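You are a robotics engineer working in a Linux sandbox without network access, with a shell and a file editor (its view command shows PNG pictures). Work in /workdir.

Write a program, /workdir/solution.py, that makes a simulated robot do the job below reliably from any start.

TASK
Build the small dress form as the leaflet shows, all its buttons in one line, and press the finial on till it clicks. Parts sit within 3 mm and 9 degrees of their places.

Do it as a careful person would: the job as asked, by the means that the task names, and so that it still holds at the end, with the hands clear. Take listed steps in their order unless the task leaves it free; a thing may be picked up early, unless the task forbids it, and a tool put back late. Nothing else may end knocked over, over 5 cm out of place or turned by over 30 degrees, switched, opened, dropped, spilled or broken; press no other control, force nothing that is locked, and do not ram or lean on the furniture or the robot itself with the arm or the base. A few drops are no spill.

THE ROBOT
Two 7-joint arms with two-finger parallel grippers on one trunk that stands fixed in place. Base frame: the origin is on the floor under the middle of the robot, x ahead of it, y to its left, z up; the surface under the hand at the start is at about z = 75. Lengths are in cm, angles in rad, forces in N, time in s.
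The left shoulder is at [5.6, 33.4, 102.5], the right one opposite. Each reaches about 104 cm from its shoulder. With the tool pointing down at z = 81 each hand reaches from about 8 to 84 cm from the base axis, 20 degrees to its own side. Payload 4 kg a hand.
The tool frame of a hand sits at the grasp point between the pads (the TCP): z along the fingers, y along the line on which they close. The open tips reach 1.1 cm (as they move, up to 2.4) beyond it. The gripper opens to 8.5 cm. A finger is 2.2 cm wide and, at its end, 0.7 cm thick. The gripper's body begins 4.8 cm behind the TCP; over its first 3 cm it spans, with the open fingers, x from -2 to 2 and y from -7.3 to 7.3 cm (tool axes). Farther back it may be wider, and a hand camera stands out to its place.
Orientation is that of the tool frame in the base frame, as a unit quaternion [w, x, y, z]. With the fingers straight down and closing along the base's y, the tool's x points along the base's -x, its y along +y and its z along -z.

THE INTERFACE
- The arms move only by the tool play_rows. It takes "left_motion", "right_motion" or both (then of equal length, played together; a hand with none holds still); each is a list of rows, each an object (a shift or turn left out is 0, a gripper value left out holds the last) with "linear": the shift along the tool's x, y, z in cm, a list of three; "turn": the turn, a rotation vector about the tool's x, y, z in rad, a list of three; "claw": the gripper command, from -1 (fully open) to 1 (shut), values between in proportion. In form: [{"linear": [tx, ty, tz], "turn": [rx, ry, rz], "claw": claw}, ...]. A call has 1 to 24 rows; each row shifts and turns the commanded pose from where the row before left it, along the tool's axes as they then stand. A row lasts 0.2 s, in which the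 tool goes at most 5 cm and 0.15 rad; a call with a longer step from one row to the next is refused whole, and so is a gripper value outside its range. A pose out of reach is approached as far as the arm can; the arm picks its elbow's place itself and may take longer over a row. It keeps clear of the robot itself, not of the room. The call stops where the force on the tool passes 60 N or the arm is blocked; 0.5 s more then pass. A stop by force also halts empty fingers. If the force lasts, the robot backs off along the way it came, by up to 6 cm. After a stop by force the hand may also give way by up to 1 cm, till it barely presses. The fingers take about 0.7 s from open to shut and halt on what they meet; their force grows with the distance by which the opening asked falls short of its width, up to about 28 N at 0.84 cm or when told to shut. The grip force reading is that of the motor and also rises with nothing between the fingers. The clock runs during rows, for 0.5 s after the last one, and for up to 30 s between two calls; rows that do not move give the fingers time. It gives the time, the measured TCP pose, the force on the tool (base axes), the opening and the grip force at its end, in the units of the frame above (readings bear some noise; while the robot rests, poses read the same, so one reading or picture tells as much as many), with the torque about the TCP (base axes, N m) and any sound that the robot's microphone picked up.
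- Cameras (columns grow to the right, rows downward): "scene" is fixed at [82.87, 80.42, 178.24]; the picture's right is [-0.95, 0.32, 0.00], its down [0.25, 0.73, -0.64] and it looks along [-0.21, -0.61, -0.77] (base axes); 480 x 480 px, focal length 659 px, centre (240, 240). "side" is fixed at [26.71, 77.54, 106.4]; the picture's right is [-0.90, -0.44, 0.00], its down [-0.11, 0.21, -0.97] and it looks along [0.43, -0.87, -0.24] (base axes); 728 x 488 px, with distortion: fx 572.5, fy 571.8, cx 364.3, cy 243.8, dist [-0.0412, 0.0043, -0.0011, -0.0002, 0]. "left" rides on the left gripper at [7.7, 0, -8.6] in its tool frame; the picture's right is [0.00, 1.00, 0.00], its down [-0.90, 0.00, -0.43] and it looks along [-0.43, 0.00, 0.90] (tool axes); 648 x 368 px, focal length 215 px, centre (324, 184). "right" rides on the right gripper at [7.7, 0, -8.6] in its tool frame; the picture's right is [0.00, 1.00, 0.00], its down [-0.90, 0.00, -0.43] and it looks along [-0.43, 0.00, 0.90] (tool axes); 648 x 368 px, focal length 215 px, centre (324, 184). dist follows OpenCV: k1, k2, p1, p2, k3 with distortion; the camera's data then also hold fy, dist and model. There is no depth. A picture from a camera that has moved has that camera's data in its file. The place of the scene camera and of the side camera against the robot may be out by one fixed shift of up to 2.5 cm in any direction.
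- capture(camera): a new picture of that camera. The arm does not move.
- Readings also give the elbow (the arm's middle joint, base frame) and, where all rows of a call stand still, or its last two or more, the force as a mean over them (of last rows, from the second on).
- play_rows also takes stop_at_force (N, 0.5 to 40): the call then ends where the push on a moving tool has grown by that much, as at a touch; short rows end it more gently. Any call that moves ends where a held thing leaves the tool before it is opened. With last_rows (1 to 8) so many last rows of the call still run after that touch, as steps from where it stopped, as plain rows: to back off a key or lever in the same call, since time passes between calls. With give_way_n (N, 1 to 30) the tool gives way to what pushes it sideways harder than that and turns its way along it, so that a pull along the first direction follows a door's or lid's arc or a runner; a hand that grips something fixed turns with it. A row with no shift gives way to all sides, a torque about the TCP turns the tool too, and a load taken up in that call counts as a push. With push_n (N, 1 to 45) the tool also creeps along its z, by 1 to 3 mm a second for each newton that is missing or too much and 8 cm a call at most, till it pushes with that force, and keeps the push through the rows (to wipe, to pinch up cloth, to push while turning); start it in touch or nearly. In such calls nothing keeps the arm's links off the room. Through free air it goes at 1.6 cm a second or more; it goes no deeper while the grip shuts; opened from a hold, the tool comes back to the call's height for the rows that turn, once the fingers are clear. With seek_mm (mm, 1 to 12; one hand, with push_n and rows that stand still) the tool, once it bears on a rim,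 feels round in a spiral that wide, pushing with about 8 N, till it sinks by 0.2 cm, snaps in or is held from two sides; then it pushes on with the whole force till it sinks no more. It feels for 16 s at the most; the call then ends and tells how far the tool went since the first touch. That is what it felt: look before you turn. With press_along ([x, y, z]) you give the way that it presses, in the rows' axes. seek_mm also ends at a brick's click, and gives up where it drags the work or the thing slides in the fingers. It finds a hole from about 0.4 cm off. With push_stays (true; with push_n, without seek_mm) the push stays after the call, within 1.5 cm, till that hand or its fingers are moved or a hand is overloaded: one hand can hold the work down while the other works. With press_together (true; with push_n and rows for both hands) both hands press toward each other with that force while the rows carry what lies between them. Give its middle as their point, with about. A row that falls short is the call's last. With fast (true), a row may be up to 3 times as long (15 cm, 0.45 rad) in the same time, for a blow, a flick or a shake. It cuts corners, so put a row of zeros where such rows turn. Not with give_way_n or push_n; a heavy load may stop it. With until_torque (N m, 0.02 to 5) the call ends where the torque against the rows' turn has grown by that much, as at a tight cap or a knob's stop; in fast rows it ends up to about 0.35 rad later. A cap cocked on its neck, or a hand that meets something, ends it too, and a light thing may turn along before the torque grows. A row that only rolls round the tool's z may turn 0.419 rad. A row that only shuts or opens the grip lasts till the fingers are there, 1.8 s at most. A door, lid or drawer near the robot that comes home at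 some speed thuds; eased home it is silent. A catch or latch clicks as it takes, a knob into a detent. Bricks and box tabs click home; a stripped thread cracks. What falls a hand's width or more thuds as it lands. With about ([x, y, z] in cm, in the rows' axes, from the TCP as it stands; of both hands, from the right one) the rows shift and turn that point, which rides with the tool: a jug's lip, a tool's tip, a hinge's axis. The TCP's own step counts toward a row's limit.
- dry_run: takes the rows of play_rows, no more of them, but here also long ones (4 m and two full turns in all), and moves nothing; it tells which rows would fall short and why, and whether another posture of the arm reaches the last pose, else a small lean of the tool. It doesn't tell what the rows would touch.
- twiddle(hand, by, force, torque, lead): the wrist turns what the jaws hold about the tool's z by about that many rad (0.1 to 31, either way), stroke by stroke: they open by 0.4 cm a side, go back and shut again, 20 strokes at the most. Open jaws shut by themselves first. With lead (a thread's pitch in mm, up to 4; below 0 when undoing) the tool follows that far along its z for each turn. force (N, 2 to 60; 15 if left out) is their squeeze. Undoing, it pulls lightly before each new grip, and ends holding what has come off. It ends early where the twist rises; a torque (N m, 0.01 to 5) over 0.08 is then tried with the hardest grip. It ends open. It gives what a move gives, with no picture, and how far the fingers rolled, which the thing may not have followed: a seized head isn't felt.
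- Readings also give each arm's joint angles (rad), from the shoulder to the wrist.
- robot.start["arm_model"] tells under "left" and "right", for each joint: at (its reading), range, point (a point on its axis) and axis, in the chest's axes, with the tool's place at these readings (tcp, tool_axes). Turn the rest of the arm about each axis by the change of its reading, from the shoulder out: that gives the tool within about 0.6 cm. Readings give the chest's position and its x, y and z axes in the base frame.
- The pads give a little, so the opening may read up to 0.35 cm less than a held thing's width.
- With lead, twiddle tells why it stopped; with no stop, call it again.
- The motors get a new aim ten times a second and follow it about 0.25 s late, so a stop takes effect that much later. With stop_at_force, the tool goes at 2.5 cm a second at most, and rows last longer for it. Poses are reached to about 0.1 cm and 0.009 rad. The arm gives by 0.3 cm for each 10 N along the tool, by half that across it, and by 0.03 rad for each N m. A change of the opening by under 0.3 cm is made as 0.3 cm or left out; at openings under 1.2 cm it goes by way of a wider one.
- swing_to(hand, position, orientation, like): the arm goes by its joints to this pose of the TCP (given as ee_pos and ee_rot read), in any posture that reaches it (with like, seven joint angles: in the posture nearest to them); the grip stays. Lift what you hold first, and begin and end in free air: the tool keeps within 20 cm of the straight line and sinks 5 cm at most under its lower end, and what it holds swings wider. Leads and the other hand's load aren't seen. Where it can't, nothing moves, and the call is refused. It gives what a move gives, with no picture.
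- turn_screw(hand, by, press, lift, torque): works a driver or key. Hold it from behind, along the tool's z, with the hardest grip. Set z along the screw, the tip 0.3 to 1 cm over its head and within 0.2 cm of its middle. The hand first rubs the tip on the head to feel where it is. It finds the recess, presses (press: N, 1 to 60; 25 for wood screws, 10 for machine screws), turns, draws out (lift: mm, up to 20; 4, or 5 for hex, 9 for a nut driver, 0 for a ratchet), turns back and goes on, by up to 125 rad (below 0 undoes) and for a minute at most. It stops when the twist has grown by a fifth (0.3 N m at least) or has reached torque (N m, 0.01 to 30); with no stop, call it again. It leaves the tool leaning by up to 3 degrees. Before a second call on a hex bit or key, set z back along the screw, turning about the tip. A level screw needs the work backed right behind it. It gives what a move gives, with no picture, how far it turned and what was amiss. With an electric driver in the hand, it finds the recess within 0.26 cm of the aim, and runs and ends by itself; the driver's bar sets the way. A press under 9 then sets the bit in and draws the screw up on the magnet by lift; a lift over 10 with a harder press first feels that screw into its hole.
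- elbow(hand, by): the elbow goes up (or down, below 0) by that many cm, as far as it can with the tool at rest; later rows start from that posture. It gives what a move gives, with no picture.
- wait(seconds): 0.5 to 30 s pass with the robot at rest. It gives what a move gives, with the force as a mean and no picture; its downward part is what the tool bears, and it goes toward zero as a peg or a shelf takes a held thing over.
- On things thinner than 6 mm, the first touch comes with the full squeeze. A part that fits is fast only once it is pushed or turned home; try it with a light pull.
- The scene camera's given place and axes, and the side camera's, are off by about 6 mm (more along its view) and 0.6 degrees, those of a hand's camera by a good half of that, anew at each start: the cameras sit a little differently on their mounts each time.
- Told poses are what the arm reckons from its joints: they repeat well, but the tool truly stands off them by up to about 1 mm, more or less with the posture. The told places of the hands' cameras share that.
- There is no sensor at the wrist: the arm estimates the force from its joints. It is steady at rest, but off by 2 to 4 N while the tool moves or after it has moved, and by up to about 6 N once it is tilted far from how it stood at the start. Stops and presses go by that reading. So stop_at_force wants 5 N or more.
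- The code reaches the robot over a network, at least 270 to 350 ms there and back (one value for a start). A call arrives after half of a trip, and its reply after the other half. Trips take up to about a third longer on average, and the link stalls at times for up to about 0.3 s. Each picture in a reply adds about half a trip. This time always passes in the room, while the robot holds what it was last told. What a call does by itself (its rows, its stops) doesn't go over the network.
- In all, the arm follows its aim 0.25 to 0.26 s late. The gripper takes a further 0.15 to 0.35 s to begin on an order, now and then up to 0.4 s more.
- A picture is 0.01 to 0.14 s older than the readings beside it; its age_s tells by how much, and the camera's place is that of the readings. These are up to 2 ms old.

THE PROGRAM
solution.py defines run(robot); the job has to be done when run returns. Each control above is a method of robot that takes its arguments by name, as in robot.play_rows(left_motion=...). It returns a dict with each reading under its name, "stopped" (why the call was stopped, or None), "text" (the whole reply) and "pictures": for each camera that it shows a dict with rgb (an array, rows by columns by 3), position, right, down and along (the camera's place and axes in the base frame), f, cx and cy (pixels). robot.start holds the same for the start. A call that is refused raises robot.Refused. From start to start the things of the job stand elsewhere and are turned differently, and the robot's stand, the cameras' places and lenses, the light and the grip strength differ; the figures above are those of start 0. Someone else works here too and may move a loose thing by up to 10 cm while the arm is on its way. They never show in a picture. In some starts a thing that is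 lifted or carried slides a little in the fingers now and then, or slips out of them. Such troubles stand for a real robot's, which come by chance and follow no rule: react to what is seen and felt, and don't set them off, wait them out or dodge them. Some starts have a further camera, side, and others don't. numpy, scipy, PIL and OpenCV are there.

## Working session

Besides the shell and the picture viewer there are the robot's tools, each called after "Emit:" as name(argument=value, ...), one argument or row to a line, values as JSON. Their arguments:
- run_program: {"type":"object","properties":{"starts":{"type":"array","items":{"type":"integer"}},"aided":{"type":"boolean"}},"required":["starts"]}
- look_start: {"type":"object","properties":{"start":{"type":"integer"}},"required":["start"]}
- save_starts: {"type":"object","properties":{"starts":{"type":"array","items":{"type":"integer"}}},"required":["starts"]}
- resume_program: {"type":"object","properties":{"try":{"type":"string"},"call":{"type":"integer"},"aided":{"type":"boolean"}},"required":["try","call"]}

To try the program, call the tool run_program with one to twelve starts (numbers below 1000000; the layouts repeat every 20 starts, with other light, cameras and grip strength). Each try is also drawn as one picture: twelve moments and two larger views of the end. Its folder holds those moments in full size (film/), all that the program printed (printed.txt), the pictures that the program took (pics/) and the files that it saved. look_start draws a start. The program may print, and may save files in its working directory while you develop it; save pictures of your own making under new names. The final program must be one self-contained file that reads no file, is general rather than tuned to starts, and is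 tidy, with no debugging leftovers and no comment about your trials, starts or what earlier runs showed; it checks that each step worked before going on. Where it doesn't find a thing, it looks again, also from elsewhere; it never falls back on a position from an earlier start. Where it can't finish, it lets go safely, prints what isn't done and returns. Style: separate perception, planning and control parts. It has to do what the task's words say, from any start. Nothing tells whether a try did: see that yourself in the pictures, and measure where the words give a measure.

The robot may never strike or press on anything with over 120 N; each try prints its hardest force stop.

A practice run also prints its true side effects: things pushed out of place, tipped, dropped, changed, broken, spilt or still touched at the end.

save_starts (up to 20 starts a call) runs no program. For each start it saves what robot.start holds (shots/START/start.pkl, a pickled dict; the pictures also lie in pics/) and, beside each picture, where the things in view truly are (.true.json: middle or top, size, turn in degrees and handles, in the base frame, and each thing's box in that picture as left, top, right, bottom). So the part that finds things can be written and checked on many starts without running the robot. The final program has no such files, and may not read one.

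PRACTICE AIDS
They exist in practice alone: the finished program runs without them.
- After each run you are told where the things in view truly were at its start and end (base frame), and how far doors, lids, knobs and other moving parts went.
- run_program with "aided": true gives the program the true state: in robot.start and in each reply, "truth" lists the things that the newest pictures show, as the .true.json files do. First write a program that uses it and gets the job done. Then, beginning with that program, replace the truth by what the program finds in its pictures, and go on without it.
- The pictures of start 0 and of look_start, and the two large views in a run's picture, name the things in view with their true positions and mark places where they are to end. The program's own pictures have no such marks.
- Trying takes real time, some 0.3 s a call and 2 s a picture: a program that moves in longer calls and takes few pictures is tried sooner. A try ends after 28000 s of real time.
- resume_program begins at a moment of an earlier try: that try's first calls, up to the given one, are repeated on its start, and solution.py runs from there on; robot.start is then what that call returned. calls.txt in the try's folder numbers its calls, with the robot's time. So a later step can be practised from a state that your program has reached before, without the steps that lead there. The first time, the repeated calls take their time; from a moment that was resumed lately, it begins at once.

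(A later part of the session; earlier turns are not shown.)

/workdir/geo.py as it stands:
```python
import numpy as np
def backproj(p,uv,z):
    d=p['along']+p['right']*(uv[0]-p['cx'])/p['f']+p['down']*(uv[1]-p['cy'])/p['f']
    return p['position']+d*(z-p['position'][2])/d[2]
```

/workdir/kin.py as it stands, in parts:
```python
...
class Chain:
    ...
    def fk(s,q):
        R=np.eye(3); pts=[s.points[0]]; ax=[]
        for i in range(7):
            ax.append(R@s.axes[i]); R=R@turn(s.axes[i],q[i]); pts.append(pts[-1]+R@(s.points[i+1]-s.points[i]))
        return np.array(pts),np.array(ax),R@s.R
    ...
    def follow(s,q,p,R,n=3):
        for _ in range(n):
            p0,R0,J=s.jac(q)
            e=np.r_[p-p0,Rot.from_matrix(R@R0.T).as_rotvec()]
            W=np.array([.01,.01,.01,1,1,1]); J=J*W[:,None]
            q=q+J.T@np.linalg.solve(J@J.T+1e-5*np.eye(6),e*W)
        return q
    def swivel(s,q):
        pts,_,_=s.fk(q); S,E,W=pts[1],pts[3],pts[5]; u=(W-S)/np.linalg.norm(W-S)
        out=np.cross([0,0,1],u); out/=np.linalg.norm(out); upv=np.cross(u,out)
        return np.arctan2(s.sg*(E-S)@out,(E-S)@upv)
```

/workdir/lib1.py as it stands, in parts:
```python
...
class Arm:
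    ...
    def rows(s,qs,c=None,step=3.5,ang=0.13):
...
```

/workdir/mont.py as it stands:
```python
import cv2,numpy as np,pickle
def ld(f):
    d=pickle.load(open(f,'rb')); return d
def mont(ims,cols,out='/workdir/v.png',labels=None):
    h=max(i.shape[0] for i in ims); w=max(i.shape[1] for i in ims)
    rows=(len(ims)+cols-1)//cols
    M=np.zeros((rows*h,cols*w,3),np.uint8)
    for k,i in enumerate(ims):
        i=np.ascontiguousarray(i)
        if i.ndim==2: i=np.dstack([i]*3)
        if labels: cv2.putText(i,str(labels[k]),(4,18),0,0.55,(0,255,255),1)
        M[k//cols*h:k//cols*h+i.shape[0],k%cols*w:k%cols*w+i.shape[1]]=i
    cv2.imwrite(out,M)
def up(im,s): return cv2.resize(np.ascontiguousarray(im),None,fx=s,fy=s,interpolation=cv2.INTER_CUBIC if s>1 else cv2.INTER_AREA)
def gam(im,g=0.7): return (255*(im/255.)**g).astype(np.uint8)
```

Emit:
run_program(
  starts=[0],
)

```text
start 0: the program ran to its end; ended at 92 s after 30 calls; force stops 0; side effects: none; picture: runs/005_start0/film.png
truly, at the start (base frame, cm): dress form foot middle [64.3, 3.8, 87.2], turned 87.0 degrees; turned column middle [77.9, -8.6, 76.6], turned -151.0 degrees; hip disc middle [50.9, 3.1, 75.4], turned 46.0 degrees; blue slice middle [67.1, 27.0, 75.8], turned -79.0 degrees; yellow slice middle [46.9, -29.5, 75.8], turned -22.0 degrees; green slice middle [50.0, 17.3, 75.8], turned -63.0 degrees; pink slice middle [76.1, 31.5, 75.8], turned 174.0 degrees; purple slice middle [48.2, -15.7, 75.8], turned 78.0 degrees; orange slice middle [76.5, 8.1, 75.8], turned 116.0 degrees; teal slice middle [57.2, -18.5, 75.8], turned -112.0 degrees; red slice middle [56.8, 33.7, 75.8], turned 21.0 degrees; cream shoulder slice middle [59.2, 23.5, 76.0], turned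 -93.0 degrees; neck piece middle [60.9, -6.4, 75.7], turned 42.0 degrees; neck ring middle [55.5, -37.6, 75.4], turned -173.0 degrees; top finial middle [69.4, -32.8, 76.3], turned 134.0 degrees; book middle [77.3, -20.7, 78.9], turned -96.0 degrees
truly, at the end (base frame, cm): dress form foot middle [64.3, 3.8, 87.2], turned 87.0 degrees; turned column middle [77.9, -8.6, 76.6], turned -151.0 degrees; hip disc middle [50.9, 3.1, 75.4], turned 46.0 degrees; blue slice middle [67.1, 27.0, 75.8], turned -79.0 degrees; yellow slice middle [46.9, -29.5, 75.8], turned -22.0 degrees; green slice middle [50.0, 17.3, 75.8], turned -63.0 degrees; pink slice middle [76.1, 31.5, 75.8], turned 174.0 degrees; purple slice middle [48.2, -15.7, 75.8], turned 78.0 degrees; orange slice middle [76.5, 8.1, 75.8], turned 116.0 degrees; teal slice middle [57.2, -18.5, 75.8], turned -112.0 degrees; red slice middle [56.8, 33.7, 75.8], turned 21.0 degrees; cream shoulder slice middle [59.2, 23.5, 76.0], turned -93.0 degrees; neck piece middle [60.9, -6.4, 75.7], turned 42.0 degrees; neck ring middle [55.5, -37.6, 75.4], turned -173.0 degrees; top finial middle [69.4, -32.8, 76.3], turned 134.0 degrees
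t: 22.3
left_ee_pos: [44.79, 30.77, 110.71]
left_ee_rot: [0.0, -0.001, 1.0, 0.002]
left_ft_force: [-1.4, -0.9, -1.6]
left_ft_torque: [0.09, -0.25, 0.04]
left_finger_gap: 8.53
left_grasp_force: 0.0
lef
```

```bash
cd /workdir; python3 -c "
from kin import *; import pickle
from scipy.spatial.transform import Slerp
np.set_printoptions(precision=2,suppress=True,linewidth=200)
log,st=pickle.load(open('runs/005_start0/log.pkl','rb'))
c=Chain(st,'left')
for a,b in zip(log,log[1:]):
    q=np.array(a[2]); sl=Slerp([0,1],Rot.from_matrix([a[4],b[4]]))
    for u in np.linspace(0,1,30): q=c.follow(q,a[3]+(b[3]-a[3])*u,sl(u).as_matrix(),1)
    print(b[0],round(b[1]-a[1],1),np.array(b[2]),'pinv',q-b[2],'sw %.2f %.2f'%(c.swivel(b[2]),c.swivel(q)),(c.fk(b[2])[0][-1]-b[3]))
"
```

```text
roll 1.9 [-0.71  0.34 -1.08  1.44  0.3   1.55  2.29] pinv [-0.  0. -0.  0.  0. -0. -0.] sw 0.42 0.42 [ 0.   -0.02 -0.01]
roll 1.8 [-0.64  0.29 -0.95  1.44  0.24  1.52  1.84] pinv [-0.    0.   -0.01 -0.    0.    0.   -0.  ] sw 0.34 0.34 [-0.02  0.06 -0.  ]
roll 1.8 [-0.56  0.27 -0.83  1.44  0.2   1.52  1.38] pinv [-0.    0.   -0.01 -0.    0.    0.   -0.  ] sw 0.28 0.28 [-0.03 -0.04 -0.05]
roll 1.8 [-0.5   0.24 -0.72  1.45  0.16  1.51  0.93] pinv [-0.01  0.   -0.01 -0.    0.01  0.   -0.  ] sw 0.22 0.23 [-0.01  0.03  0.04]
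roll 1.9 [-0.43  0.23 -0.63  1.45  0.13  1.51  0.45] pinv [-0.01  0.   -0.01 -0.    0.   -0.   -0.  ] sw 0.19 0.20 [-0.05 -0.01  0.02]
roll 1.7 [-0.37  0.22 -0.54  1.45  0.11  1.51 -0.02] pinv [-0.01  0.   -0.01 -0.    0.    0.   -0.  ] sw 0.16 0.16 [ 0.03  0.03 -0.02]
swing 9.0 [-0.77  0.39 -1.23  1.44  0.37  1.57  2.7 ] pinv [ 0.04 -0.04  0.1   0.   -0.05 -0.02  0.05] sw 0.52 0.45 [-0.01  0.07  0.02]
mixed 6.6 [ 0.    0.4  -0.43  1.41  0.17  1.36 -0.29] pinv [-0.02  0.01 -0.03  0.    0.01  0.   -0.01] sw 0.21 0.22 [-0.01 -0.06  0.06]
swing 9.7 [-0.77  0.39 -1.22  1.44  0.37  1.56  2.71] pinv [ 0.03 -0.03  0.07  0.   -0.04 -0.01  0.04] sw 0.52 0.46 [0.   0.04 0.  ]
lin 3.6 [ 0.31  0.84 -0.9   0.73  0.64  1.75  2.26] pinv [-0.    0.   -0.02 -0.    0.02  0.01 -0.01] sw 0.76 0.78 [ 0.01 -0.04 -0.03]
lin 2.1 [ 0.2   0.8  -0.92  1.48  0.66  1.19  1.92] pinv [ 0.   -0.    0.01  0.   -0.   -0.    0.  ] sw 0.65 0.65 [-0.07  0.01 -0.01]
lin 2.7 [-0.64  0.63 -1.08  1.89  0.65  1.03  2.42] pinv [ 0.01 -0.01  0.01 -0.   -0.01 -0.01  0.01] sw 0.61 0.60 [-0.01  0.03 -0.05]
lin 2.6 [-0.24  1.06 -0.89  0.85  0.75  1.48  2.75] pinv [-0.    0.   -0.02  0.    0.01  0.01 -0.01] sw 0.80 0.81 [0.04 0.03 0.01]
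lin 3.0 [-0.74  0.4  -1.22  1.45  0.38  1.55  2.68] pinv [ 0.   -0.    0.01  0.   -0.   -0.    0.  ] sw 0.53 0.52 [ 0.02 -0.02  0.04]
swing 1.9 [-0.77  0.4  -1.23  1.44  0.37  1.57  2.7 ] pinv [ 0.  0.  0. -0.  0.  0. -0.] sw 0.53 0.53 [ 0.01 -0.01 -0.01]
tilt 2.0 [-1.68  0.06 -1.77  1.72  0.09  1.13  3.03] pinv [ 0.14  0.06  0.06  0.    0.09  0.01 -0.1 ] sw 0.07 0.17 [0.06 0.03 0.02]
tilt 1.5 [-1.93  0.33 -2.3   2.    0.58  0.85  2.54] pinv [-0.03 -0.01 -0.01  0.   -0.02 -0.01  0.02] sw 0.40 0.38 [-0.05 -0.03 -0.01]
tilt 1.4 [-2.29  0.39 -2.62  2.3   1.03  0.48  2.09] pinv [ 0.01  0.    0.01 -0.    0.    0.01 -0.  ] sw 0.31 0.32 [-0.    0.04 -0.01]
swing 4.9 [-0.77  0.39 -1.22  1.44  0.36  1.56  2.72] pinv [-1.49 -0.79 -0.6   0.   -0.75  0.04  0.83] sw 0.51 -0.59 [0.01 0.04 0.  ]
mixed 6.6 [ 0.22  0.42 -0.47  1.52  0.2   1.24 -0.58] pinv [ 0.    0.    0.01 -0.   -0.    0.    0.  ] sw 0.23 0.22 [-0.07 -0.    0.01]
tilt 1.4 [ 0.27  0.23 -0.44  1.84  0.35  0.84 -0.74] pinv [-0.01  0.   -0.01 -0.    0.   -0.   -0.  ] sw 0.12 0.13 [-0.01  0.03 -0.02]
tilt 1.6 [ 0.58  0.11 -0.22  2.15  0.94  0.52 -1.41] pinv [-0.09  0.01 -0.11 -0.01  0.02  0.01 -0.02] sw 0.03 0.05 [ 0.    0.07 -0.05]
tilt 2.1 [ 0.76  0.18 -0.23  2.42  1.89  0.74 -2.51] pinv [-0. -0. -0. -0. -0. -0.  0.] sw 0.05 0.05 [-0.01  0.   -0.01]
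lin 2.7 [ 0.27  1.16 -1.06  2.53  2.2   1.85 -2.71] pinv [ 0.52 -0.37  0.81  0.02  0.11 -0.6  -0.46] sw 0.96 0.20 [-0.    0.03 -0.05]
lin 2.0 [-0.2   0.64 -1.7   2.31  1.7   1.48 -2.11] pinv [ 0.    0.01 -0.01  0.    0.    0.02 -0.  ] sw 0.83 0.84 [-0.02 -0.05 -0.06]
mixed 4.1 [-0.49  1.52 -2.12  1.26  0.97  1.39  0.75] pinv [-0.   -0.    0.01  0.   -0.01 -0.01  0.  ] sw 2.04 2.04 [-0.02  0.    0.  ]
swing 6.7 [-0.78  0.39 -1.23  1.44  0.37  1.56  2.71] pinv [ 0.24  0.73 -1.05  0.01  0.73  0.71 -0.83] sw 0.52 1.93 [ 0.03 -0.07 -0.01]
```

```bash
mkdir -p /workdir/src /workdir/dev; cd /workdir; mv geo.py lib0.py lib1.py kin.py dev/; cat > src/00_head.py <<'E'
import itertools
from dataclasses import dataclass, field

import cv2
import numpy as np
from scipy import ndimage
from scipy.optimize import least_squares
from scipy.spatial.transform import Rotation

TABLE = 75.0
E
cat > src/20_geometry.py <<'E'


# ======================================================================================
# Geometry. A pose is a 4 x 4 matrix; lengths are in cm and angles in rad.
# ======================================================================================

UP = np.array([0.0, 0.0, 1.0])
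FINGERS_DOWN = np.diag([-1.0, 1.0, -1.0])


def wrap(angle):
    return (angle + np.pi) % (2 * np.pi) - np.pi


def unit(vectors):
    return vectors / np.maximum(np.linalg.norm(vectors, axis=-1, keepdims=True), 1e-12)


def heading(yaw):
    return np.array([np.cos(yaw), np.sin(yaw), 0.0])


def rotation(vector):
    return cv2.Rodrigues(np.asarray(vector, float))[0]


def rotation_vector(matrix):
    return Rotation.from_matrix(matrix).as_rotvec()


def make_pose(position, axes=np.eye(3)):
    pose = np.eye(4)
    pose[:3, :3], pose[:3, 3] = axes, position
    return pose


def upright(x, y, z, yaw=0.0):
    return make_pose([x, y, z], rotation(yaw * UP))


def hand_axes(yaw, lean=0.0):
    """Tool axes with the wrist leaning toward `yaw` and the camera on the upper side."""
    return rotation(yaw * UP) @ rotation([0.0, lean, 0.0]) @ FINGERS_DOWN


def shifted(pose, shift):
    return make_pose(pose[:3, 3] + shift, pose[:3, :3])


def at_height(pose, z):
    return shifted(pose, (z - pose[2, 3]) * UP)


def nudged(pose, step):
    """The pose moved by a shift (first three values) and a turn (last three) in its own axes."""
    return pose @ make_pose(step[:3], rotation(step[3:]))


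def transform(pose, points):
    return points @ pose[:3, :3].T + pose[:3, 3]


def yaw_of(pose):
    return np.arctan2(pose[1, 0] - pose[0, 1], pose[0, 0] + pose[1, 1])


def tilt_of(pose):
    return np.arccos(np.clip(pose[2, 2], -1.0, 1.0))


def gap_between(a, b):
    """Distance and angle between two poses."""
    return (np.linalg.norm(a[:3, 3] - b[:3, 3]),
            np.linalg.norm(rotation_vector(a[:3, :3].T @ b[:3, :3])))


def interpolate(start, waypoints, step, turn):
    """Poses along straight lines through the waypoints, at most `step` and `turn` apart."""
    poses = []
    for goal in waypoints:
        shift = goal[:3, 3] - start[:3, 3]
        spin = rotation_vector(start[:3, :3].T @ goal[:3, :3])
        count = int(np.ceil(max(np.linalg.norm(shift) / step, np.linalg.norm(spin) / turn, 1)))
        poses += [make_pose(start[:3, 3] + share * shift, start[:3, :3] @ rotation(share * spin))
                  for share in np.arange(1, count + 1) / count]
        start = goal
    return poses
E
cat > src/40_chain.py <<'E'


# ======================================================================================
# Planning: the arm's joints, the room that the hand needs, and the choice of grips.
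# ======================================================================================

class Chain:
    """The joints of one arm, from the model that the robot gives at the start."""

    MARGIN = np.array([0.15, 0.15, 0.15, 0.1, 0.15, 0.1, 0.12])

    def __init__(self, start, side):
        model = start["arm_model"][side]
        chest = make_pose(start["chest position"], np.array(start["chest axes"]).T)
        self.sign = 1 if side == "left" else -1
        self.low, self.high = np.array(model["range"]).T + [self.MARGIN, -self.MARGIN]
        self.points = transform(chest, np.array(model["point"] + [model["tcp"]]))
        self.axes = unit(np.array(model["axis"]) @ chest[:3, :3].T)
        self.tool = Rotation.from_matrix(chest[:3, :3] @ np.array(model["tool_axes"]).T).as_matrix()
        self.points, self.axes, stretched = self.forward(-np.array(model["at"]))
        self.tool = stretched[:3, :3]
        self.shoulder = np.array([*self.points[0, :2], self.points[1, 2]])
        self.upper, self.fore, self.hand = np.diff(self.points[[1, 3, 5, 7], 2])

    def forward(self, joints):
        """The joints' places (and the tool's), the joints' axes and the tool's pose."""
        turned, points, axes = np.eye(3), [self.points[0]], []
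        for axis, angle, link in zip(self.axes, joints, np.diff(self.points, axis=0)):
            axes.append(turned @ axis)
            turned = turned @ rotation(axis * angle)
            points.append(points[-1] + turned @ link)
        return np.array(points), np.array(axes), make_pose(points[-1], turned @ self.tool)

    def follow(self, joints, pose):
        """The least joint motion that brings the tool to a nearby pose, as the arm does it."""
        weights = np.array([0.01, 0.01, 0.01, 1.0, 1.0, 1.0])
        for _ in range(8):
            points, axes, now = self.forward(joints)
            spin = cv2.Rodrigues(pose[:3, :3] @ now[:3, :3].T)[0].ravel()
            error = np.r_[pose[:3, 3] - now[:3, 3], spin] * weights
            if np.linalg.norm(error) < 1e-3:
                return joints if np.all((joints > self.low) & (joints < self.high)) else None
            jacobian = np.vstack([np.cross(axes, points[-1] - points[:-1]).T, axes.T]) * weights[:, None]
            joints = joints + jacobian.T @ np.linalg.solve(jacobian @ jacobian.T + 1e-5 * np.eye(6), error)
        return None

    def solve(self, pose, swivel, bend):
        """Joints for a pose, with the elbow swung outward by `swivel` and the wrist bent to `bend` (+1, -1)."""
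        reach = pose[:3, 3] - self.hand * pose[:3, 2] - self.shoulder
        distance = np.linalg.norm(reach)
        cosine = (self.upper ** 2 + distance ** 2 - self.fore ** 2) / (2 * self.upper * distance)
        if cosine >= 1:
            return None
        along = reach / distance
        left = unit(np.cross(UP, along))
        aside = np.cos(swivel) * np.cross(along, left) + self.sign * np.sin(swivel) * left
        upper = cosine * along + np.sqrt(1 - cosine ** 2) * aside
        fore = unit(reach - self.upper * upper)
        hinge = unit(np.cross(upper, fore))
        shoulder = np.column_stack([np.cross(hinge, upper), hinge, upper])
        elbow = np.arccos(upper @ fore)
        wrist = (shoulder @ rotation([0.0, elbow, 0.0])).T @ pose[:3, :3] @ self.tool.T
        first, last = (self._euler(matrix) for matrix in (shoulder, wrist))
        if bend < 0:
            last = last * [1, -1, 1] + [np.pi, 0.0, np.pi]
        senses = self.axes[:, 1] + self.axes[:, 2]
        return self.follow(wrap(np.r_[first, elbow, last] * np.sign(senses)), pose)

    @staticmethod
    def _euler(matrix):
        """The turns about z, y and z that make up a rotation."""
        return np.array([np.arctan2(matrix[1, 2], matrix[0, 2]), np.arccos(np.clip(matrix[2, 2], -1, 1)),
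                         np.arctan2(matrix[2, 1], -matrix[2, 0])])

    def swivel(self, joints):
        points = self.forward(joints)[0]
        along = unit(points[5] - points[1])
        left = unit(np.cross(UP, along))
        upper = points[3] - points[1]
        return np.arctan2(self.sign * upper @ left, upper @ np.cross(along, left))
E
cat > dev/proto_arm.py <<'E'


import pickle, time
def tip(gap): return 1.1+5.715*np.sqrt(1-((gap/2-0.49)/5.715)**2)-4.32
def claw(gap): return float(np.clip(1-2*gap/8.53,-1,1))
class Arm:
    def __init__(s,robot,side,st):
        s.r=robot; s.side=side; s.st=st; s.chain=Chain(robot.start,side); s.sg=s.chain.sign; s.n=0
    def get(s,k): return s.st['last'][s.side+'_'+k]
    @property
    def joints(s): return np.array(s.get('joint angles'))
    @property
    def pose(s): return make_pose(s.get('ee_pos'),Rotation.from_quat(s.get('ee_rot'),scalar_first=True).as_matrix())
    def play(s,rows,**kw):
        for i in range(0,len(rows),24):
            r=s.r.play_rows(**{s.side+'_motion':rows[i:i+24]},**kw); s.st['last']=r
            extra={k:v for k,v in r.items() if not k.startswith(('left','right','chest','stopped')) and k not in('t','text','pictures','truth')}
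            if extra: log('   extra',extra)
            if r['stopped']: log('   stopped',r['stopped'][:70]); break
        return r
    def go(s,*ws,c=None,step=4.,turn=0.14,**kw):
        ps=[s.pose]+interpolate(s.pose,ws,step,turn); rows=[]
        for a,b in zip(ps,ps[1:]):
            d=np.linalg.inv(a)@b; rows.append({'linear':d[:3,3].tolist(),'turn':rotation_vector(d[:3,:3]).tolist()})
            if c is not None: rows[-1]['claw']=c
        r=s.play(rows,**kw); e=gap_between(s.pose,ws[-1])
        if (e[0]>0.25 or e[1]>0.02) and not r['stopped']: log('   short',s.side,np.round(e,2),s.get('joint angles'))
        return r
    def swing(s,pose,swivel=0.6,bend=1):
        q=s.chain.solve(pose,swivel,bend)
        if q is None: raise RuntimeError('no ik %s'%pose.round(2))
        s.st['last']=s.r.swing_to(hand=s.side,position=pose[:3,3].tolist(),orientation=Rotation.from_matrix(pose[:3,:3]).as_quat(scalar_first=True).tolist(),like=q.tolist())
        if np.abs(s.joints-q).max()>0.05: log('   swing off',(s.joints-q).round(2))
    def grip(s,c): return s.play([{'claw':c}])
    def look(s,name=None):
        r=s.r.capture(camera=s.side); pic=r['pictures'][s.side]
        if 'truth' in r: s.st['T'].update({t['name']:t for t in r['truth']})
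        if name: pickle.dump((pic,s.pose,s.get('finger_gap'),r.get('truth')),open(name+'.pkl','wb'))
        return pic
def log(*a):
    with open('log.txt','a') as f: print(*a,file=f)
E
cat src/00_head.py src/20_geometry.py src/40_chain.py dev/proto_arm.py > base.py
cat > t.py <<'E'
from base import *; from truth import *
np.set_printoptions(precision=2,suppress=True,linewidth=200)
for side,s in (('left',1),('right',-1)):
    c=Chain(start(0),side)
    V=[((46,30,105),0,0),((54,18,104),1.57,0),((58,0,104),2.2,0.45),((72,10,104),3.14,0.45),((72,36,104),3.14,0.45),((52,36,104),4.4,0),((36,42,108),3.14,0)]
    q=c.solve(make_pose([46,30*s,105],hand_axes(0)),0.7,1); cur=c.forward(q)[2]
    for p,y,l in V:
        T=make_pose([p[0],p[1]*s,p[2]],hand_axes(y*s,l))
        for u in interpolate(cur,[T],4,0.14):
            if q is not None: q=c.follow(q,u)
        cur=T; print(c.solve(T,0.6,1),q,None if q is None else c.swivel(q))
E
python3 t.py
```

```text
[-0.74  0.5  -1.27  1.56  0.48  1.44  2.59] [-0.77  0.56 -1.37  1.55  0.55  1.48  2.52] 0.7211972389354053
[-0.19  0.64 -0.95  1.23  0.51  1.51  0.88] [-0.13  0.59 -0.8   1.23  0.41  1.48  0.95] 0.49794693234286475
[-0.06  0.65 -0.97  1.34  0.5   0.97  0.07] [ 0.05  0.56 -0.71  1.35  0.26  0.92  0.23] 0.42125751820313895
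[ 0.08  0.79 -0.8   1.    0.85  1.21 -0.79] [ 0.3   0.69 -0.25  1.01  0.4   1.08 -0.58] 0.19132624697958586
[-0.5   0.7  -0.89  1.21  0.69  1.04 -0.37] [-0.26  0.58 -0.36  1.22  0.24  0.93 -0.1 ] 0.23066377217737424
[-0.68  0.58 -1.06  1.39  0.5   1.46 -1.63] [-0.12  0.38 -0.07  1.41  0.03  1.36 -1.21] 0.04110705985208846
[-1.53  0.4  -1.68  1.71  0.4   1.48 -0.2 ] [-0.45  0.01 -0.16  1.74  0.    1.39  0.29] 0.0030683633868424506
[-0.74  0.5  -1.27  1.55  0.48  1.44  2.59] [-0.77  0.56 -1.37  1.55  0.55  1.48  2.52] 0.7216967540311475
[-0.19  0.64 -0.95  1.23  0.51  1.51  0.88] [-0.13  0.59 -0.8   1.23  0.41  1.48  0.95] 0.49852698079487007
[-0.06  0.65 -0.97  1.34  0.5   0.97  0.07] [ 0.05  0.56 -0.71  1.35  0.26  0.92  0.23] 0.4218066443085309
[ 0.08  0.79 -0.8   0.99  0.85  1.21 -0.79] [ 0.3   0.69 -0.25  1.01  0.4   1.08 -0.58] 0.19192652289580336
[-0.5   0.7  -0.89  1.21  0.69  1.04 -0.37] [-0.26  0.58 -0.36  1.22  0.24  0.93 -0.1 ] 0.23125161387730483
[-0.68  0.58 -1.06  1.39  0.5   1.46 -1.63] [-0.12  0.38 -0.07  1.41  0.03  1.36 -1.21] 0.04154002485653024
[-1.53  0.4  -1.68  1.71  0.4   1.48 -0.2 ] [-0.45  0.01 -0.16  1.74  0.    1.39  0.29] 0.0035152975795107433
```

```bash
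cd /workdir; cat base.py > solution.py; cat >> solution.py <<'E'
V=[((46,30,105),0,0),((54,18,104),1.57,0),((58,0,104),2.2,0.45),((72,10,104),3.14,0.45),((72,36,104),3.14,0.45),((52,36,104),4.4,0)]
def run(robot):
    st={'last':robot.start,'T':{}}
    L=Arm(robot,'left',st); R=Arm(robot,'right',st)
    for A in (R,L):
        A.go(at_height(A.pose,max(105,A.pose[2,3])))
    for A in (R,L):
        A.swing(make_pose([40,40*A.sg,106],hand_axes(0.3*A.sg)),0.7)
    for A in (R,L):
        for k,(p,y,l) in enumerate(V):
            A.go(make_pose([p[0],p[1]*A.sg,p[2]],hand_axes(y*A.sg,l)),step=4.8); A.look(f'{A.side}{k}')
        A.go(make_pose([40,42*A.sg,106],hand_axes(4.0*A.sg)))
E
```

```text
(no output)
```

Emit:
run_program(
  starts=[0,1,6,13],
  aided=true,
)

```text
start 0: the program ran to its end; ended at 49 s after 30 calls; force stops 0; side effects: none; picture: runs/006_start0/film.png
truly, at the start (base frame, cm): dress form foot middle [64.3, 3.8, 87.2], turned 87.0 degrees; turned column middle [77.9, -8.6, 76.6], turned -151.0 degrees; hip disc middle [50.9, 3.1, 75.4], turned 46.0 degrees; blue slice middle [67.1, 27.0, 75.8], turned -79.0 degrees; yellow slice middle [46.9, -29.5, 75.8], turned -22.0 degrees; green slice middle [50.0, 17.3, 75.8], turned -63.0 degrees; pink slice middle [76.1, 31.5, 75.8], turned 174.0 degrees; purple slice middle [48.2, -15.7, 75.8], turned 78.0 degrees; orange slice middle [76.5, 8.1, 75.8], turned 116.0 degrees; teal slice middle [57.2, -18.5, 75.8], turned -112.0 degrees; red slice middle [56.8, 33.7, 75.8], turned 21.0 degrees; cream shoulder slice middle [59.2, 23.5, 76.0], turned -93.0 degrees; neck piece middle [60.9, -6.4, 75.7], turned 42.0 degrees; neck ring middle [55.5, -37.6, 75.4], turned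 -173.0 degrees; top finial middle [69.4, -32.8, 76.3], turned 134.0 degrees; book middle [77.3, -20.7, 78.9], turned -96.0 degrees
truly, at the end (base frame, cm): dress form foot middle [64.3, 3.8, 87.2], turned 87.0 degrees; turned column middle [77.9, -8.6, 76.6], turned -151.0 degrees; hip disc middle [50.9, 3.1, 75.4], turned 46.0 degrees; blue slice middle [67.1, 27.0, 75.8], turned -79.0 degrees; yellow slice middle [46.9, -29.5, 75.8], turned -22.0 degrees; green slice middle [50.0, 17.3, 75.8], turned -63.0 degrees; pink slice middle [76.1, 31.5, 75.8], turned 174.0 degrees; purple slice middle [48.2, -15.7, 75.8], turned 78.0 degrees; orange slice middle [76.5, 8.1, 75.8], turned 116.0 degrees; teal slice middle [57.2, -18.5, 75.8], turned -112.0 degrees; red slice middle [56.8, 33.7, 75.8], turned 21.0 degrees; cream shoulder slice middle [59.2, 23.5, 76.0], turned -93.0 degrees; neck piece middle [60.9, -6.4, 75.7], turned 42.0 degrees; neck ring middle [55.5, -37.6, 75.4], turned -173.0 degrees; top finial middle [69.4, -32.8, 76.3], turned 134.0 degrees

start 1: the program ran to its end; ended at 65 s after 30 calls; force stops 0; side effects: none; picture: runs/006_start1/film.png
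truly, at the start (base frame, cm): dress form foot middle [67.1, 6.2, 87.2], turned 5.0 degrees; turned column middle [56.5, 8.6, 76.6], turned -54.0 degrees; hip disc middle [46.6, 3.7, 75.4], turned -174.0 degrees; blue slice middle [59.8, 34.5, 75.8], turned -44.0 degrees; yellow slice middle [54.0, -14.2, 75.8], turned -69.0 degrees; green slice middle [47.5, 20.4, 75.8], turned 84.0 degrees; pink slice middle [76.3, 31.4, 75.8], turned 22.0 degrees; purple slice middle [54.7, -2.6, 75.8], turned 177.0 degrees; orange slice middle [71.3, 20.6, 75.8], turned -100.0 degrees; teal slice middle [74.5, -31.5, 75.8], turned 161.0 degrees; red slice middle [48.2, 37.4, 75.8], turned -25.0 degrees; cream shoulder slice middle [61.0, 22.1, 76.0], turned -64.0 degrees; neck piece middle [76.9, 7.6, 75.7], turned -65.0 degrees; neck ring middle [67.9, -5.0, 75.4], turned -131.0 degrees; top finial middle [51.5, -37.3, 76.3], turned -11.0 degrees
truly, at the end (base frame, cm): dress form foot middle [67.1, 6.2, 87.2], turned 5.0 degrees; turned column middle [56.5, 8.6, 76.6], turned -54.0 degrees; hip disc middle [46.6, 3.7, 75.4], turned -174.0 degrees; blue slice middle [59.8, 34.5, 75.8], turned -44.0 degrees; yellow slice middle [54.0, -14.2, 75.8], turned -69.0 degrees; green slice middle [47.5, 20.4, 75.8], turned 84.0 degrees; pink slice middle [76.3, 31.4, 75.8], turned 22.0 degrees; purple slice middle [54.7, -2.6, 75.8], turned 177.0 degrees; orange slice middle [71.3, 20.6, 75.8], turned -100.0 degrees; teal slice middle [74.5, -31.5, 75.8], turned 161.0 degrees; red slice middle [48.2, 37.4, 75.8], turned -25.0 degrees; cream shoulder slice middle [61.0, 22.1, 76.0], turned -64.0 degrees; neck piece middle [76.9, 7.6, 75.7], turned -65.0 degrees; neck ring middle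 [67.9, -5.0, 75.4], turned -131.0 degrees; top finial middle [51.5, -37.3, 76.3], turned -11.0 degrees

start 6: the program ran to its end; ended at 61 s after 30 calls; force stops 0; side effects: none; picture: runs/006_start6/film.png
truly, at the start (base frame, cm): dress form foot middle [71.8, -9.6, 87.2], turned -89.0 degrees; turned column middle [60.8, -4.9, 76.6], turned -19.0 degrees; hip disc middle [69.1, 2.3, 75.4], turned 61.0 degrees; blue slice middle [65.8, 28.5, 75.8], turned -89.0 degrees; yellow slice middle [75.5, -38.6, 75.8], turned -6.0 degrees; green slice middle [57.2, 9.2, 75.8], turned -85.0 degrees; pink slice middle [75.8, 28.3, 75.8], turned 50.0 degrees; purple slice middle [65.4, -34.6, 75.8], turned 69.0 degrees; orange slice middle [80.9, 4.1, 75.8], turned -158.0 degrees; teal slice middle [64.2, -23.3, 75.8], turned 43.0 degrees; red slice middle [54.3, 24.1, 75.8], turned 174.0 degrees; cream shoulder slice middle [70.4, 12.7, 76.0], turned 124.0 degrees; neck piece middle [83.6, 11.3, 75.7], turned 93.0 degrees; neck ring middle [54.0, -30.4, 75.4], turned -35.0 degrees; top finial middle [54.1, -38.6, 76.3], turned 73.0 degrees
truly, at the end (base frame, cm): dress form foot middle [71.8, -9.6, 87.2], turned -89.0 degrees; turned column middle [60.8, -4.9, 76.6], turned -19.0 degrees; hip disc middle [69.1, 2.3, 75.4], turned 61.0 degrees; blue slice middle [65.8, 28.5, 75.8], turned -89.0 degrees; yellow slice middle [75.5, -38.6, 75.8], turned -6.0 degrees; green slice middle [57.2, 9.2, 75.8], turned -85.0 degrees; pink slice middle [75.8, 28.3, 75.8], turned 50.0 degrees; purple slice middle [65.4, -34.6, 75.8], turned 69.0 degrees; orange slice middle [80.9, 4.1, 75.8], turned -158.0 degrees; teal slice middle [64.2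, -23.3, 75.8], turned 43.0 degrees; red slice middle [54.3, 24.1, 75.8], turned 174.0 degrees; cream shoulder slice middle [70.4, 12.7, 76.0], turned 124.0 degrees; neck piece middle [83.6, 11.3, 75.7], turned 93.0 degrees; neck ring middle [54.0, -30.4, 75.4], turned -35.0 degrees; top finial middle [54.1, -38.6, 76.3], turned 73.0 degrees

start 13: the program ran to its end; ended at 50 s after 30 calls; force stops 0; side effects: none; picture: runs/006_start13/film.png
truly, at the start (base frame, cm): dress form foot middle [64.1, -3.3, 87.2], turned 167.0 degrees; turned column middle [48.6, -39.0, 76.6], turned -40.0 degrees; hip disc middle [51.7, -3.6, 75.4], turned -120.0 degrees; blue slice middle [57.7, 30.0, 75.8], turned 144.0 degrees; yellow slice middle [40.8, -27.7, 75.8], turned 148.0 degrees; green slice middle [44.2, 6.5, 75.8], turned -91.0 degrees; pink slice middle [70.2, 28.1, 75.8], turned -18.0 degrees; purple slice middle [48.1, -13.9, 75.8], turned -110.0 degrees; orange slice middle [61.0, 14.7, 75.8], turned 68.0 degrees; teal slice middle [57.4, -19.5, 75.8], turned -98.0 degrees; red slice middle [45.2, 24.0, 75.8], turned -108.0 degrees; cream shoulder slice middle [70.6, 15.1, 76.0], turned 75.0 degrees; neck piece middle [67.7, -14.9, 75.7], turned -179.0 degrees; neck ring middle [67.1, -40.1, 75.4], turned -83.0 degrees; top finial middle [72.0, -37.4, 76.3], turned -131.0 degrees; book middle [72.3, -25.7, 78.9], turned -96.0 degrees
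truly, at the end (base frame, cm): dress form foot middle [64.1, -3.3, 87.2], turned 167.0 degrees; turned column middle [48.6, -39.0, 76.6], turned -40.0 degrees; hip disc middle [51.7, -3.6, 75.4], turned -120.0 degrees; blue slice middle [57.7, 30.0, 75.8], turned 144.0 degrees; yellow slice middle [40.8, -27.7, 75.8], turned 148.0 degrees; green slice middle [44.2, 6.5, 75.8], turned -91.0 degrees; pink slice middle [70.2, 28.1, 75.8], turned -18.0 degrees; purple slice middle [48.1, -13.9, 75.8], turned -110.0 degrees; orange slice middle [61.0, 14.7, 75.8], turned 68.0 degrees; teal slice middle [57.4, -19.5, 75.8], turned -98.0 degrees; red slice middle [45.2, 24.0, 75.8], turned -108.0 degrees; cream shoulder slice middle [70.6, 15.1, 76.0], turned 75.0 degrees; neck piece middle [67.7, -14.9, 75.7], turned -179.0 degrees; neck ring middle [67.1, -40.1, 75.4], turned -83.0 degrees; top finial middle [72.0, -37.4, 76.3], turned -131.0 degrees; book middle [72.4, -55.1, 78.9], turned -88.0 degrees
```

```bash
cd /workdir; ls runs; cat runs/00[6-9]*/log.txt; python3 -c "
from mont import *
import glob
d=sorted(glob.glob('runs/*start13'))[-1]
mont([ld(f'{d}/{s}{k}.pkl')[0]['rgb'][:,:,::-1] for s in ('left','right') for k in range(6)],3)"
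```

```text
002_start0
003_start0
004_start0
005_start0
006_start0
006_start1
006_start13
006_start6
   short left [0.27 0.  ] [-0.15, 0.379, -0.112, 1.408, 0.042, 1.354, -1.222]
```

View /workdir/v.png

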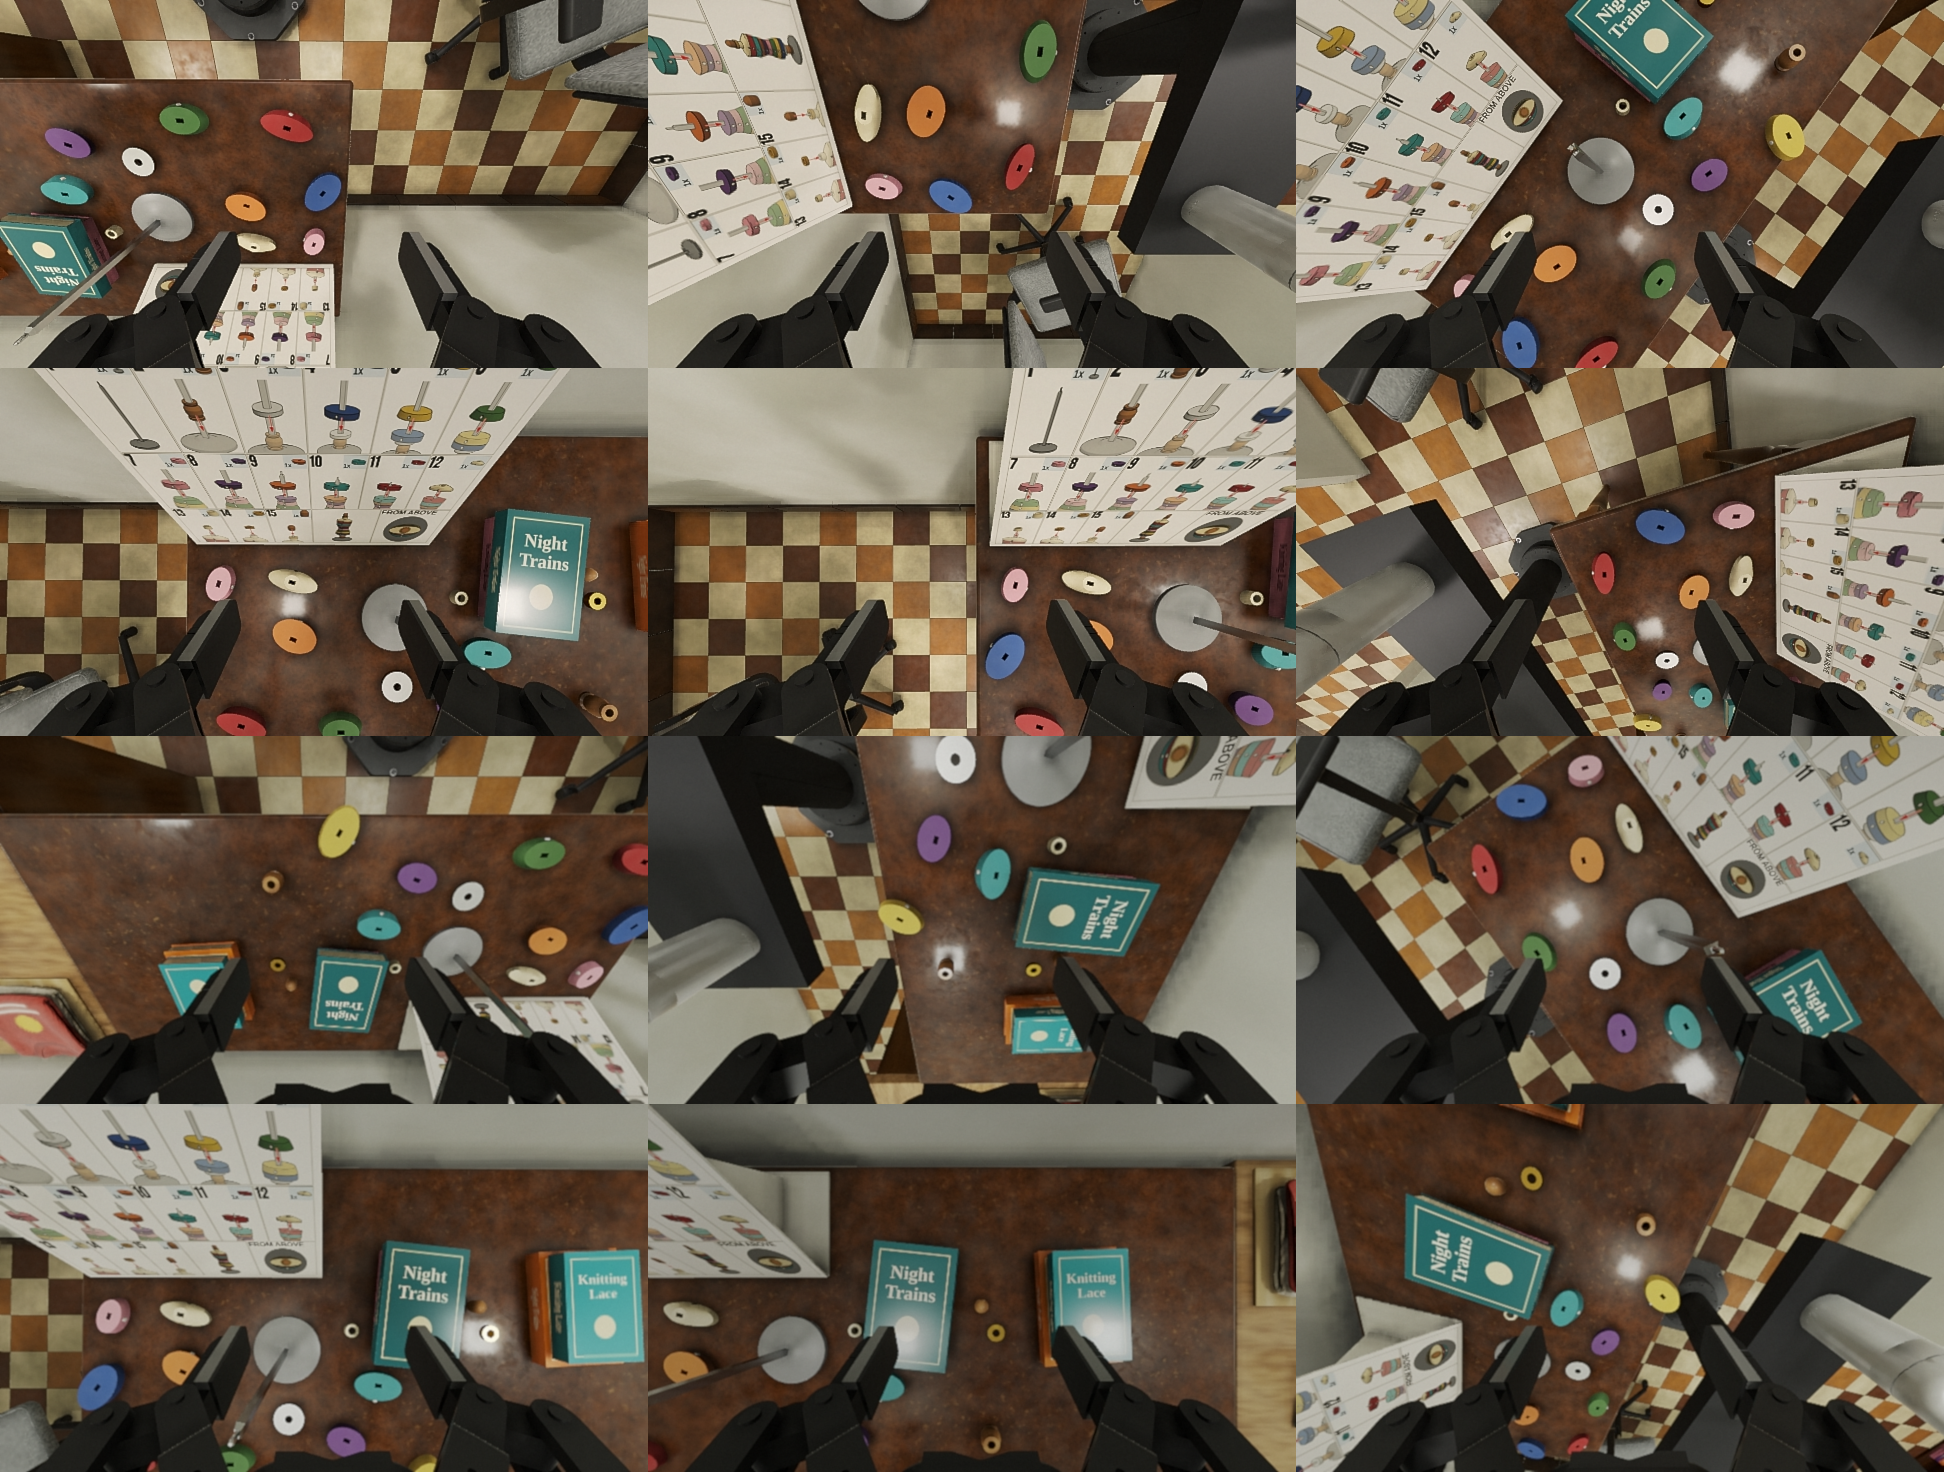

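```bash
cd /workdir; cat > src/30_camera.py <<'E'


# ======================================================================================
# Perception: cameras, finding the parts, and fitting their outlines.
# ======================================================================================

class View:
    """A picture from a hand's camera. `mount` corrects the camera's told place."""

    def __init__(self, picture, tool, opening, mount=np.eye(4)):
        self.rgb = np.ascontiguousarray(picture["rgb"])
        self.smooth = cv2.GaussianBlur(self.rgb.astype(np.float32), (0, 0), 0.6)
        axes = np.column_stack([picture["right"], picture["down"], picture["along"]])
        self.told = make_pose(picture["position"], Rotation.from_matrix(axes).as_matrix())
        self.focal = picture["f"]
        self.centre = np.array([picture["cx"], picture["cy"]]) - 0.5
        self.tool, self.opening, self.mount = tool, opening, mount

    @property
    def pose(self):
        return self.told @ self.mount

    def project(self, points):
        pose = self.pose
        local = (points - pose[:3, 3]) @ pose[:3, :3]
        return self.centre + self.focal * local[..., :2] / np.maximum(local[..., 2:], 0.5)

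    def rays(self, pixels):
        flat = (np.asarray(pixels, float) - self.centre) / self.focal
        return unit(np.concatenate([flat, np.ones_like(flat[..., :1])], -1) @ self.pose[:3, :3].T)

    def on_level(self, pixels, z):
        """Where the pixels' rays meet the level plane at height z."""
        rays, eye = self.rays(pixels), self.pose[:3, 3]
        return eye + rays * (z - eye[2]) / np.minimum(rays[..., 2:], -1e-3)


def calibrate(views):
    """Find the camera's true place on its mount from features that the views have in common."""
    sift = cv2.SIFT_create(2500, contrastThreshold=0.015)
    features = []
    for view in views:
        grey = cv2.resize(cv2.cvtColor(view.rgb, cv2.COLOR_RGB2GRAY), None, fx=2, fy=2,
                          interpolation=cv2.INTER_CUBIC)
        points, descriptors = sift.detectAndCompute(grey, None)
        features.append(((np.array([point.pt for point in points]) - 0.75) / 2, descriptors))
    pairs = []
    for i, j in itertools.combinations(range(len(views)), 2):
        nearest = cv2.BFMatcher().knnMatch(features[i][1], features[j][1], k=2)
        good = np.array([(a.queryIdx, a.trainIdx) for a, b in nearest if a.distance < 0.75 * b.distance], int)
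        if len(good):
            pairs.append((views[i], features[i][0][good[:, 0]], views[j], features[j][0][good[:, 1]]))

    def misses(step):
        """How far, in pixels, the two rays of each match pass by each other."""
        for view in views:
            view.mount = nudged(np.eye(4), step)
        result = []
        for first, here, second, there in pairs:
            a, b = first.rays(here), second.rays(there)
            base = unit(second.pose[:3, 3] - first.pose[:3, 3])
            lever = np.hypot(*(np.linalg.norm(np.cross(base, ray), axis=1) for ray in (a, b)))
            result.append(first.focal * (np.cross(a, b) @ base) / lever)
        return np.concatenate(result)

    step, spread = np.zeros(6), np.array([0.35, 0.35, 0.35, 0.006, 0.006, 0.006])
    for gate, scale in ((10.0, 2.0), (3.0, 0.6), (1.2, 0.3)):
        close = np.abs(misses(step)) < gate
        step = least_squares(lambda s: np.r_[misses(s)[close], 0.3 * s / spread], step, loss="cauchy",
                             f_scale=scale, x_scale=spread).x
    DEBUG.update(step=step,close=close,res=misses(step))
    return nudged(np.eye(4), step), int(np.sum(np.abs(misses(step)) < 1.0))
DEBUG={}
E
cat > mk.sh <<'E'
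cd /workdir; cat src/*.py dev/proto_arm.py > base.py
E
sh mk.sh; cat > t.py <<'E'
from base import *; from truth import *
np.set_printoptions(precision=3,suppress=True,linewidth=200)
for s in (0,1,6,13):
  for side in ('left','right'):
    D=[pickle.load(open(f'runs/006_start{s}/{side}{k}.pkl','rb')) for k in range(6)]
    V=[View(*d[:3]) for d in D]
    t=time.time(); m,n=calibrate(V); r=DEBUG['res'][DEBUG['close']]; st=DEBUG['step']
    print(s,side,n,len(DEBUG['res']),st[:3],np.degrees(st[3:]),'mad %.2f t %.1f'%(np.median(np.abs(r)),time.time()-t))
    rel=np.array([np.r_[(np.linalg.inv(v.tool)@v.told)[:3,3],rotation_vector((np.linalg.inv(v.tool)@v.told)[:3,:3])] for v in V]); print('     told',rel.mean(0),rel.std(0))
    S=[]
    for k in range(6):
        calibrate(V[:k]+V[k+1:]); S.append(DEBUG['step'])
    S=np.std(S,0)*5**.5; print('     jack',S[:3],np.degrees(S[3:]))
E
python3 t.py
```

```text
0 left 659 1560 [ 0.211 -0.357  0.035] [-0.038  0.195  0.299] mad 0.12 t 2.0
     told [ 7.685  0.005 -8.622 -0.348 -0.349  1.544] [0.055 0.075 0.029 0.001 0.002 0.002]
     jack [0.042 0.129 0.125] [0.089 0.032 0.117]
0 right 926 2360 [ 0.066 -0.093  0.189] [-0.066 -0.131  0.226] mad 0.11 t 2.4
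     told [ 7.69  -0.02  -8.676 -0.349 -0.348  1.543] [0.058 0.053 0.034 0.002 0.001 0.001]
     jack [0.045 0.17  0.162] [0.083 0.048 0.184]
1 left 662 2184 [0.147 0.138 0.213] [ 0.096  0.157 -0.277] mad 0.13 t 2.5
     told [ 7.645 -0.011 -8.636 -0.348 -0.35   1.543] [0.063 0.081 0.027 0.002 0.001 0.002]
     jack [0.033 0.119 0.162] [0.118 0.036 0.113]
1 right 1008 2352 [-0.213 -0.345 -0.489] [-0.121 -0.287 -0.083] mad 0.09 t 2.2
     told [ 7.682  0.026 -8.652 -0.349 -0.348  1.542] [0.06  0.092 0.033 0.002 0.001 0.002]
     jack [0.036 0.036 0.036] [0.024 0.027 0.023]
6 left 807 2392 [-0.072 -0.096 -0.109] [ 0.118 -0.219 -0.163] mad 0.15 t 2.3
     told [ 7.725  0.018 -8.63  -0.348 -0.348  1.542] [0.094 0.049 0.036 0.002 0.002 0.001]
     jack [0.06  0.067 0.108] [0.069 0.045 0.079]
6 right 660 2058 [ 0.316 -0.166  0.267] [ 0.222 -0.2    0.293] mad 0.12 t 2.3
     told [ 7.686 -0.044 -8.666 -0.349 -0.347  1.541] [0.068 0.057 0.022 0.002 0.002 0.002]
     jack [0.024 0.1   0.086] [0.05  0.029 0.097]
13 left 550 2149 [ 0.191 -0.455  0.724] [ 0.01   0.208 -0.114] mad 0.11 t 2.6
     told [ 7.668  0.038 -8.665 -0.348 -0.349  1.546] [0.051 0.056 0.029 0.001 0.003 0.002]
     jack [0.05  0.074 0.15 ] [0.12  0.052 0.098]
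13 right 781 1658 [-0.284 -0.036  0.529] [-0.212  0.286  0.029] mad 0.09 t 1.6
     told [ 7.701 -0.007 -8.657 -0.349 -0.349  1.543] [0.049 0.036 0.02  0.002 0.002 0.001]
     jack [0.042 0.071 0.033] [0.076 0.041 0.023]
```

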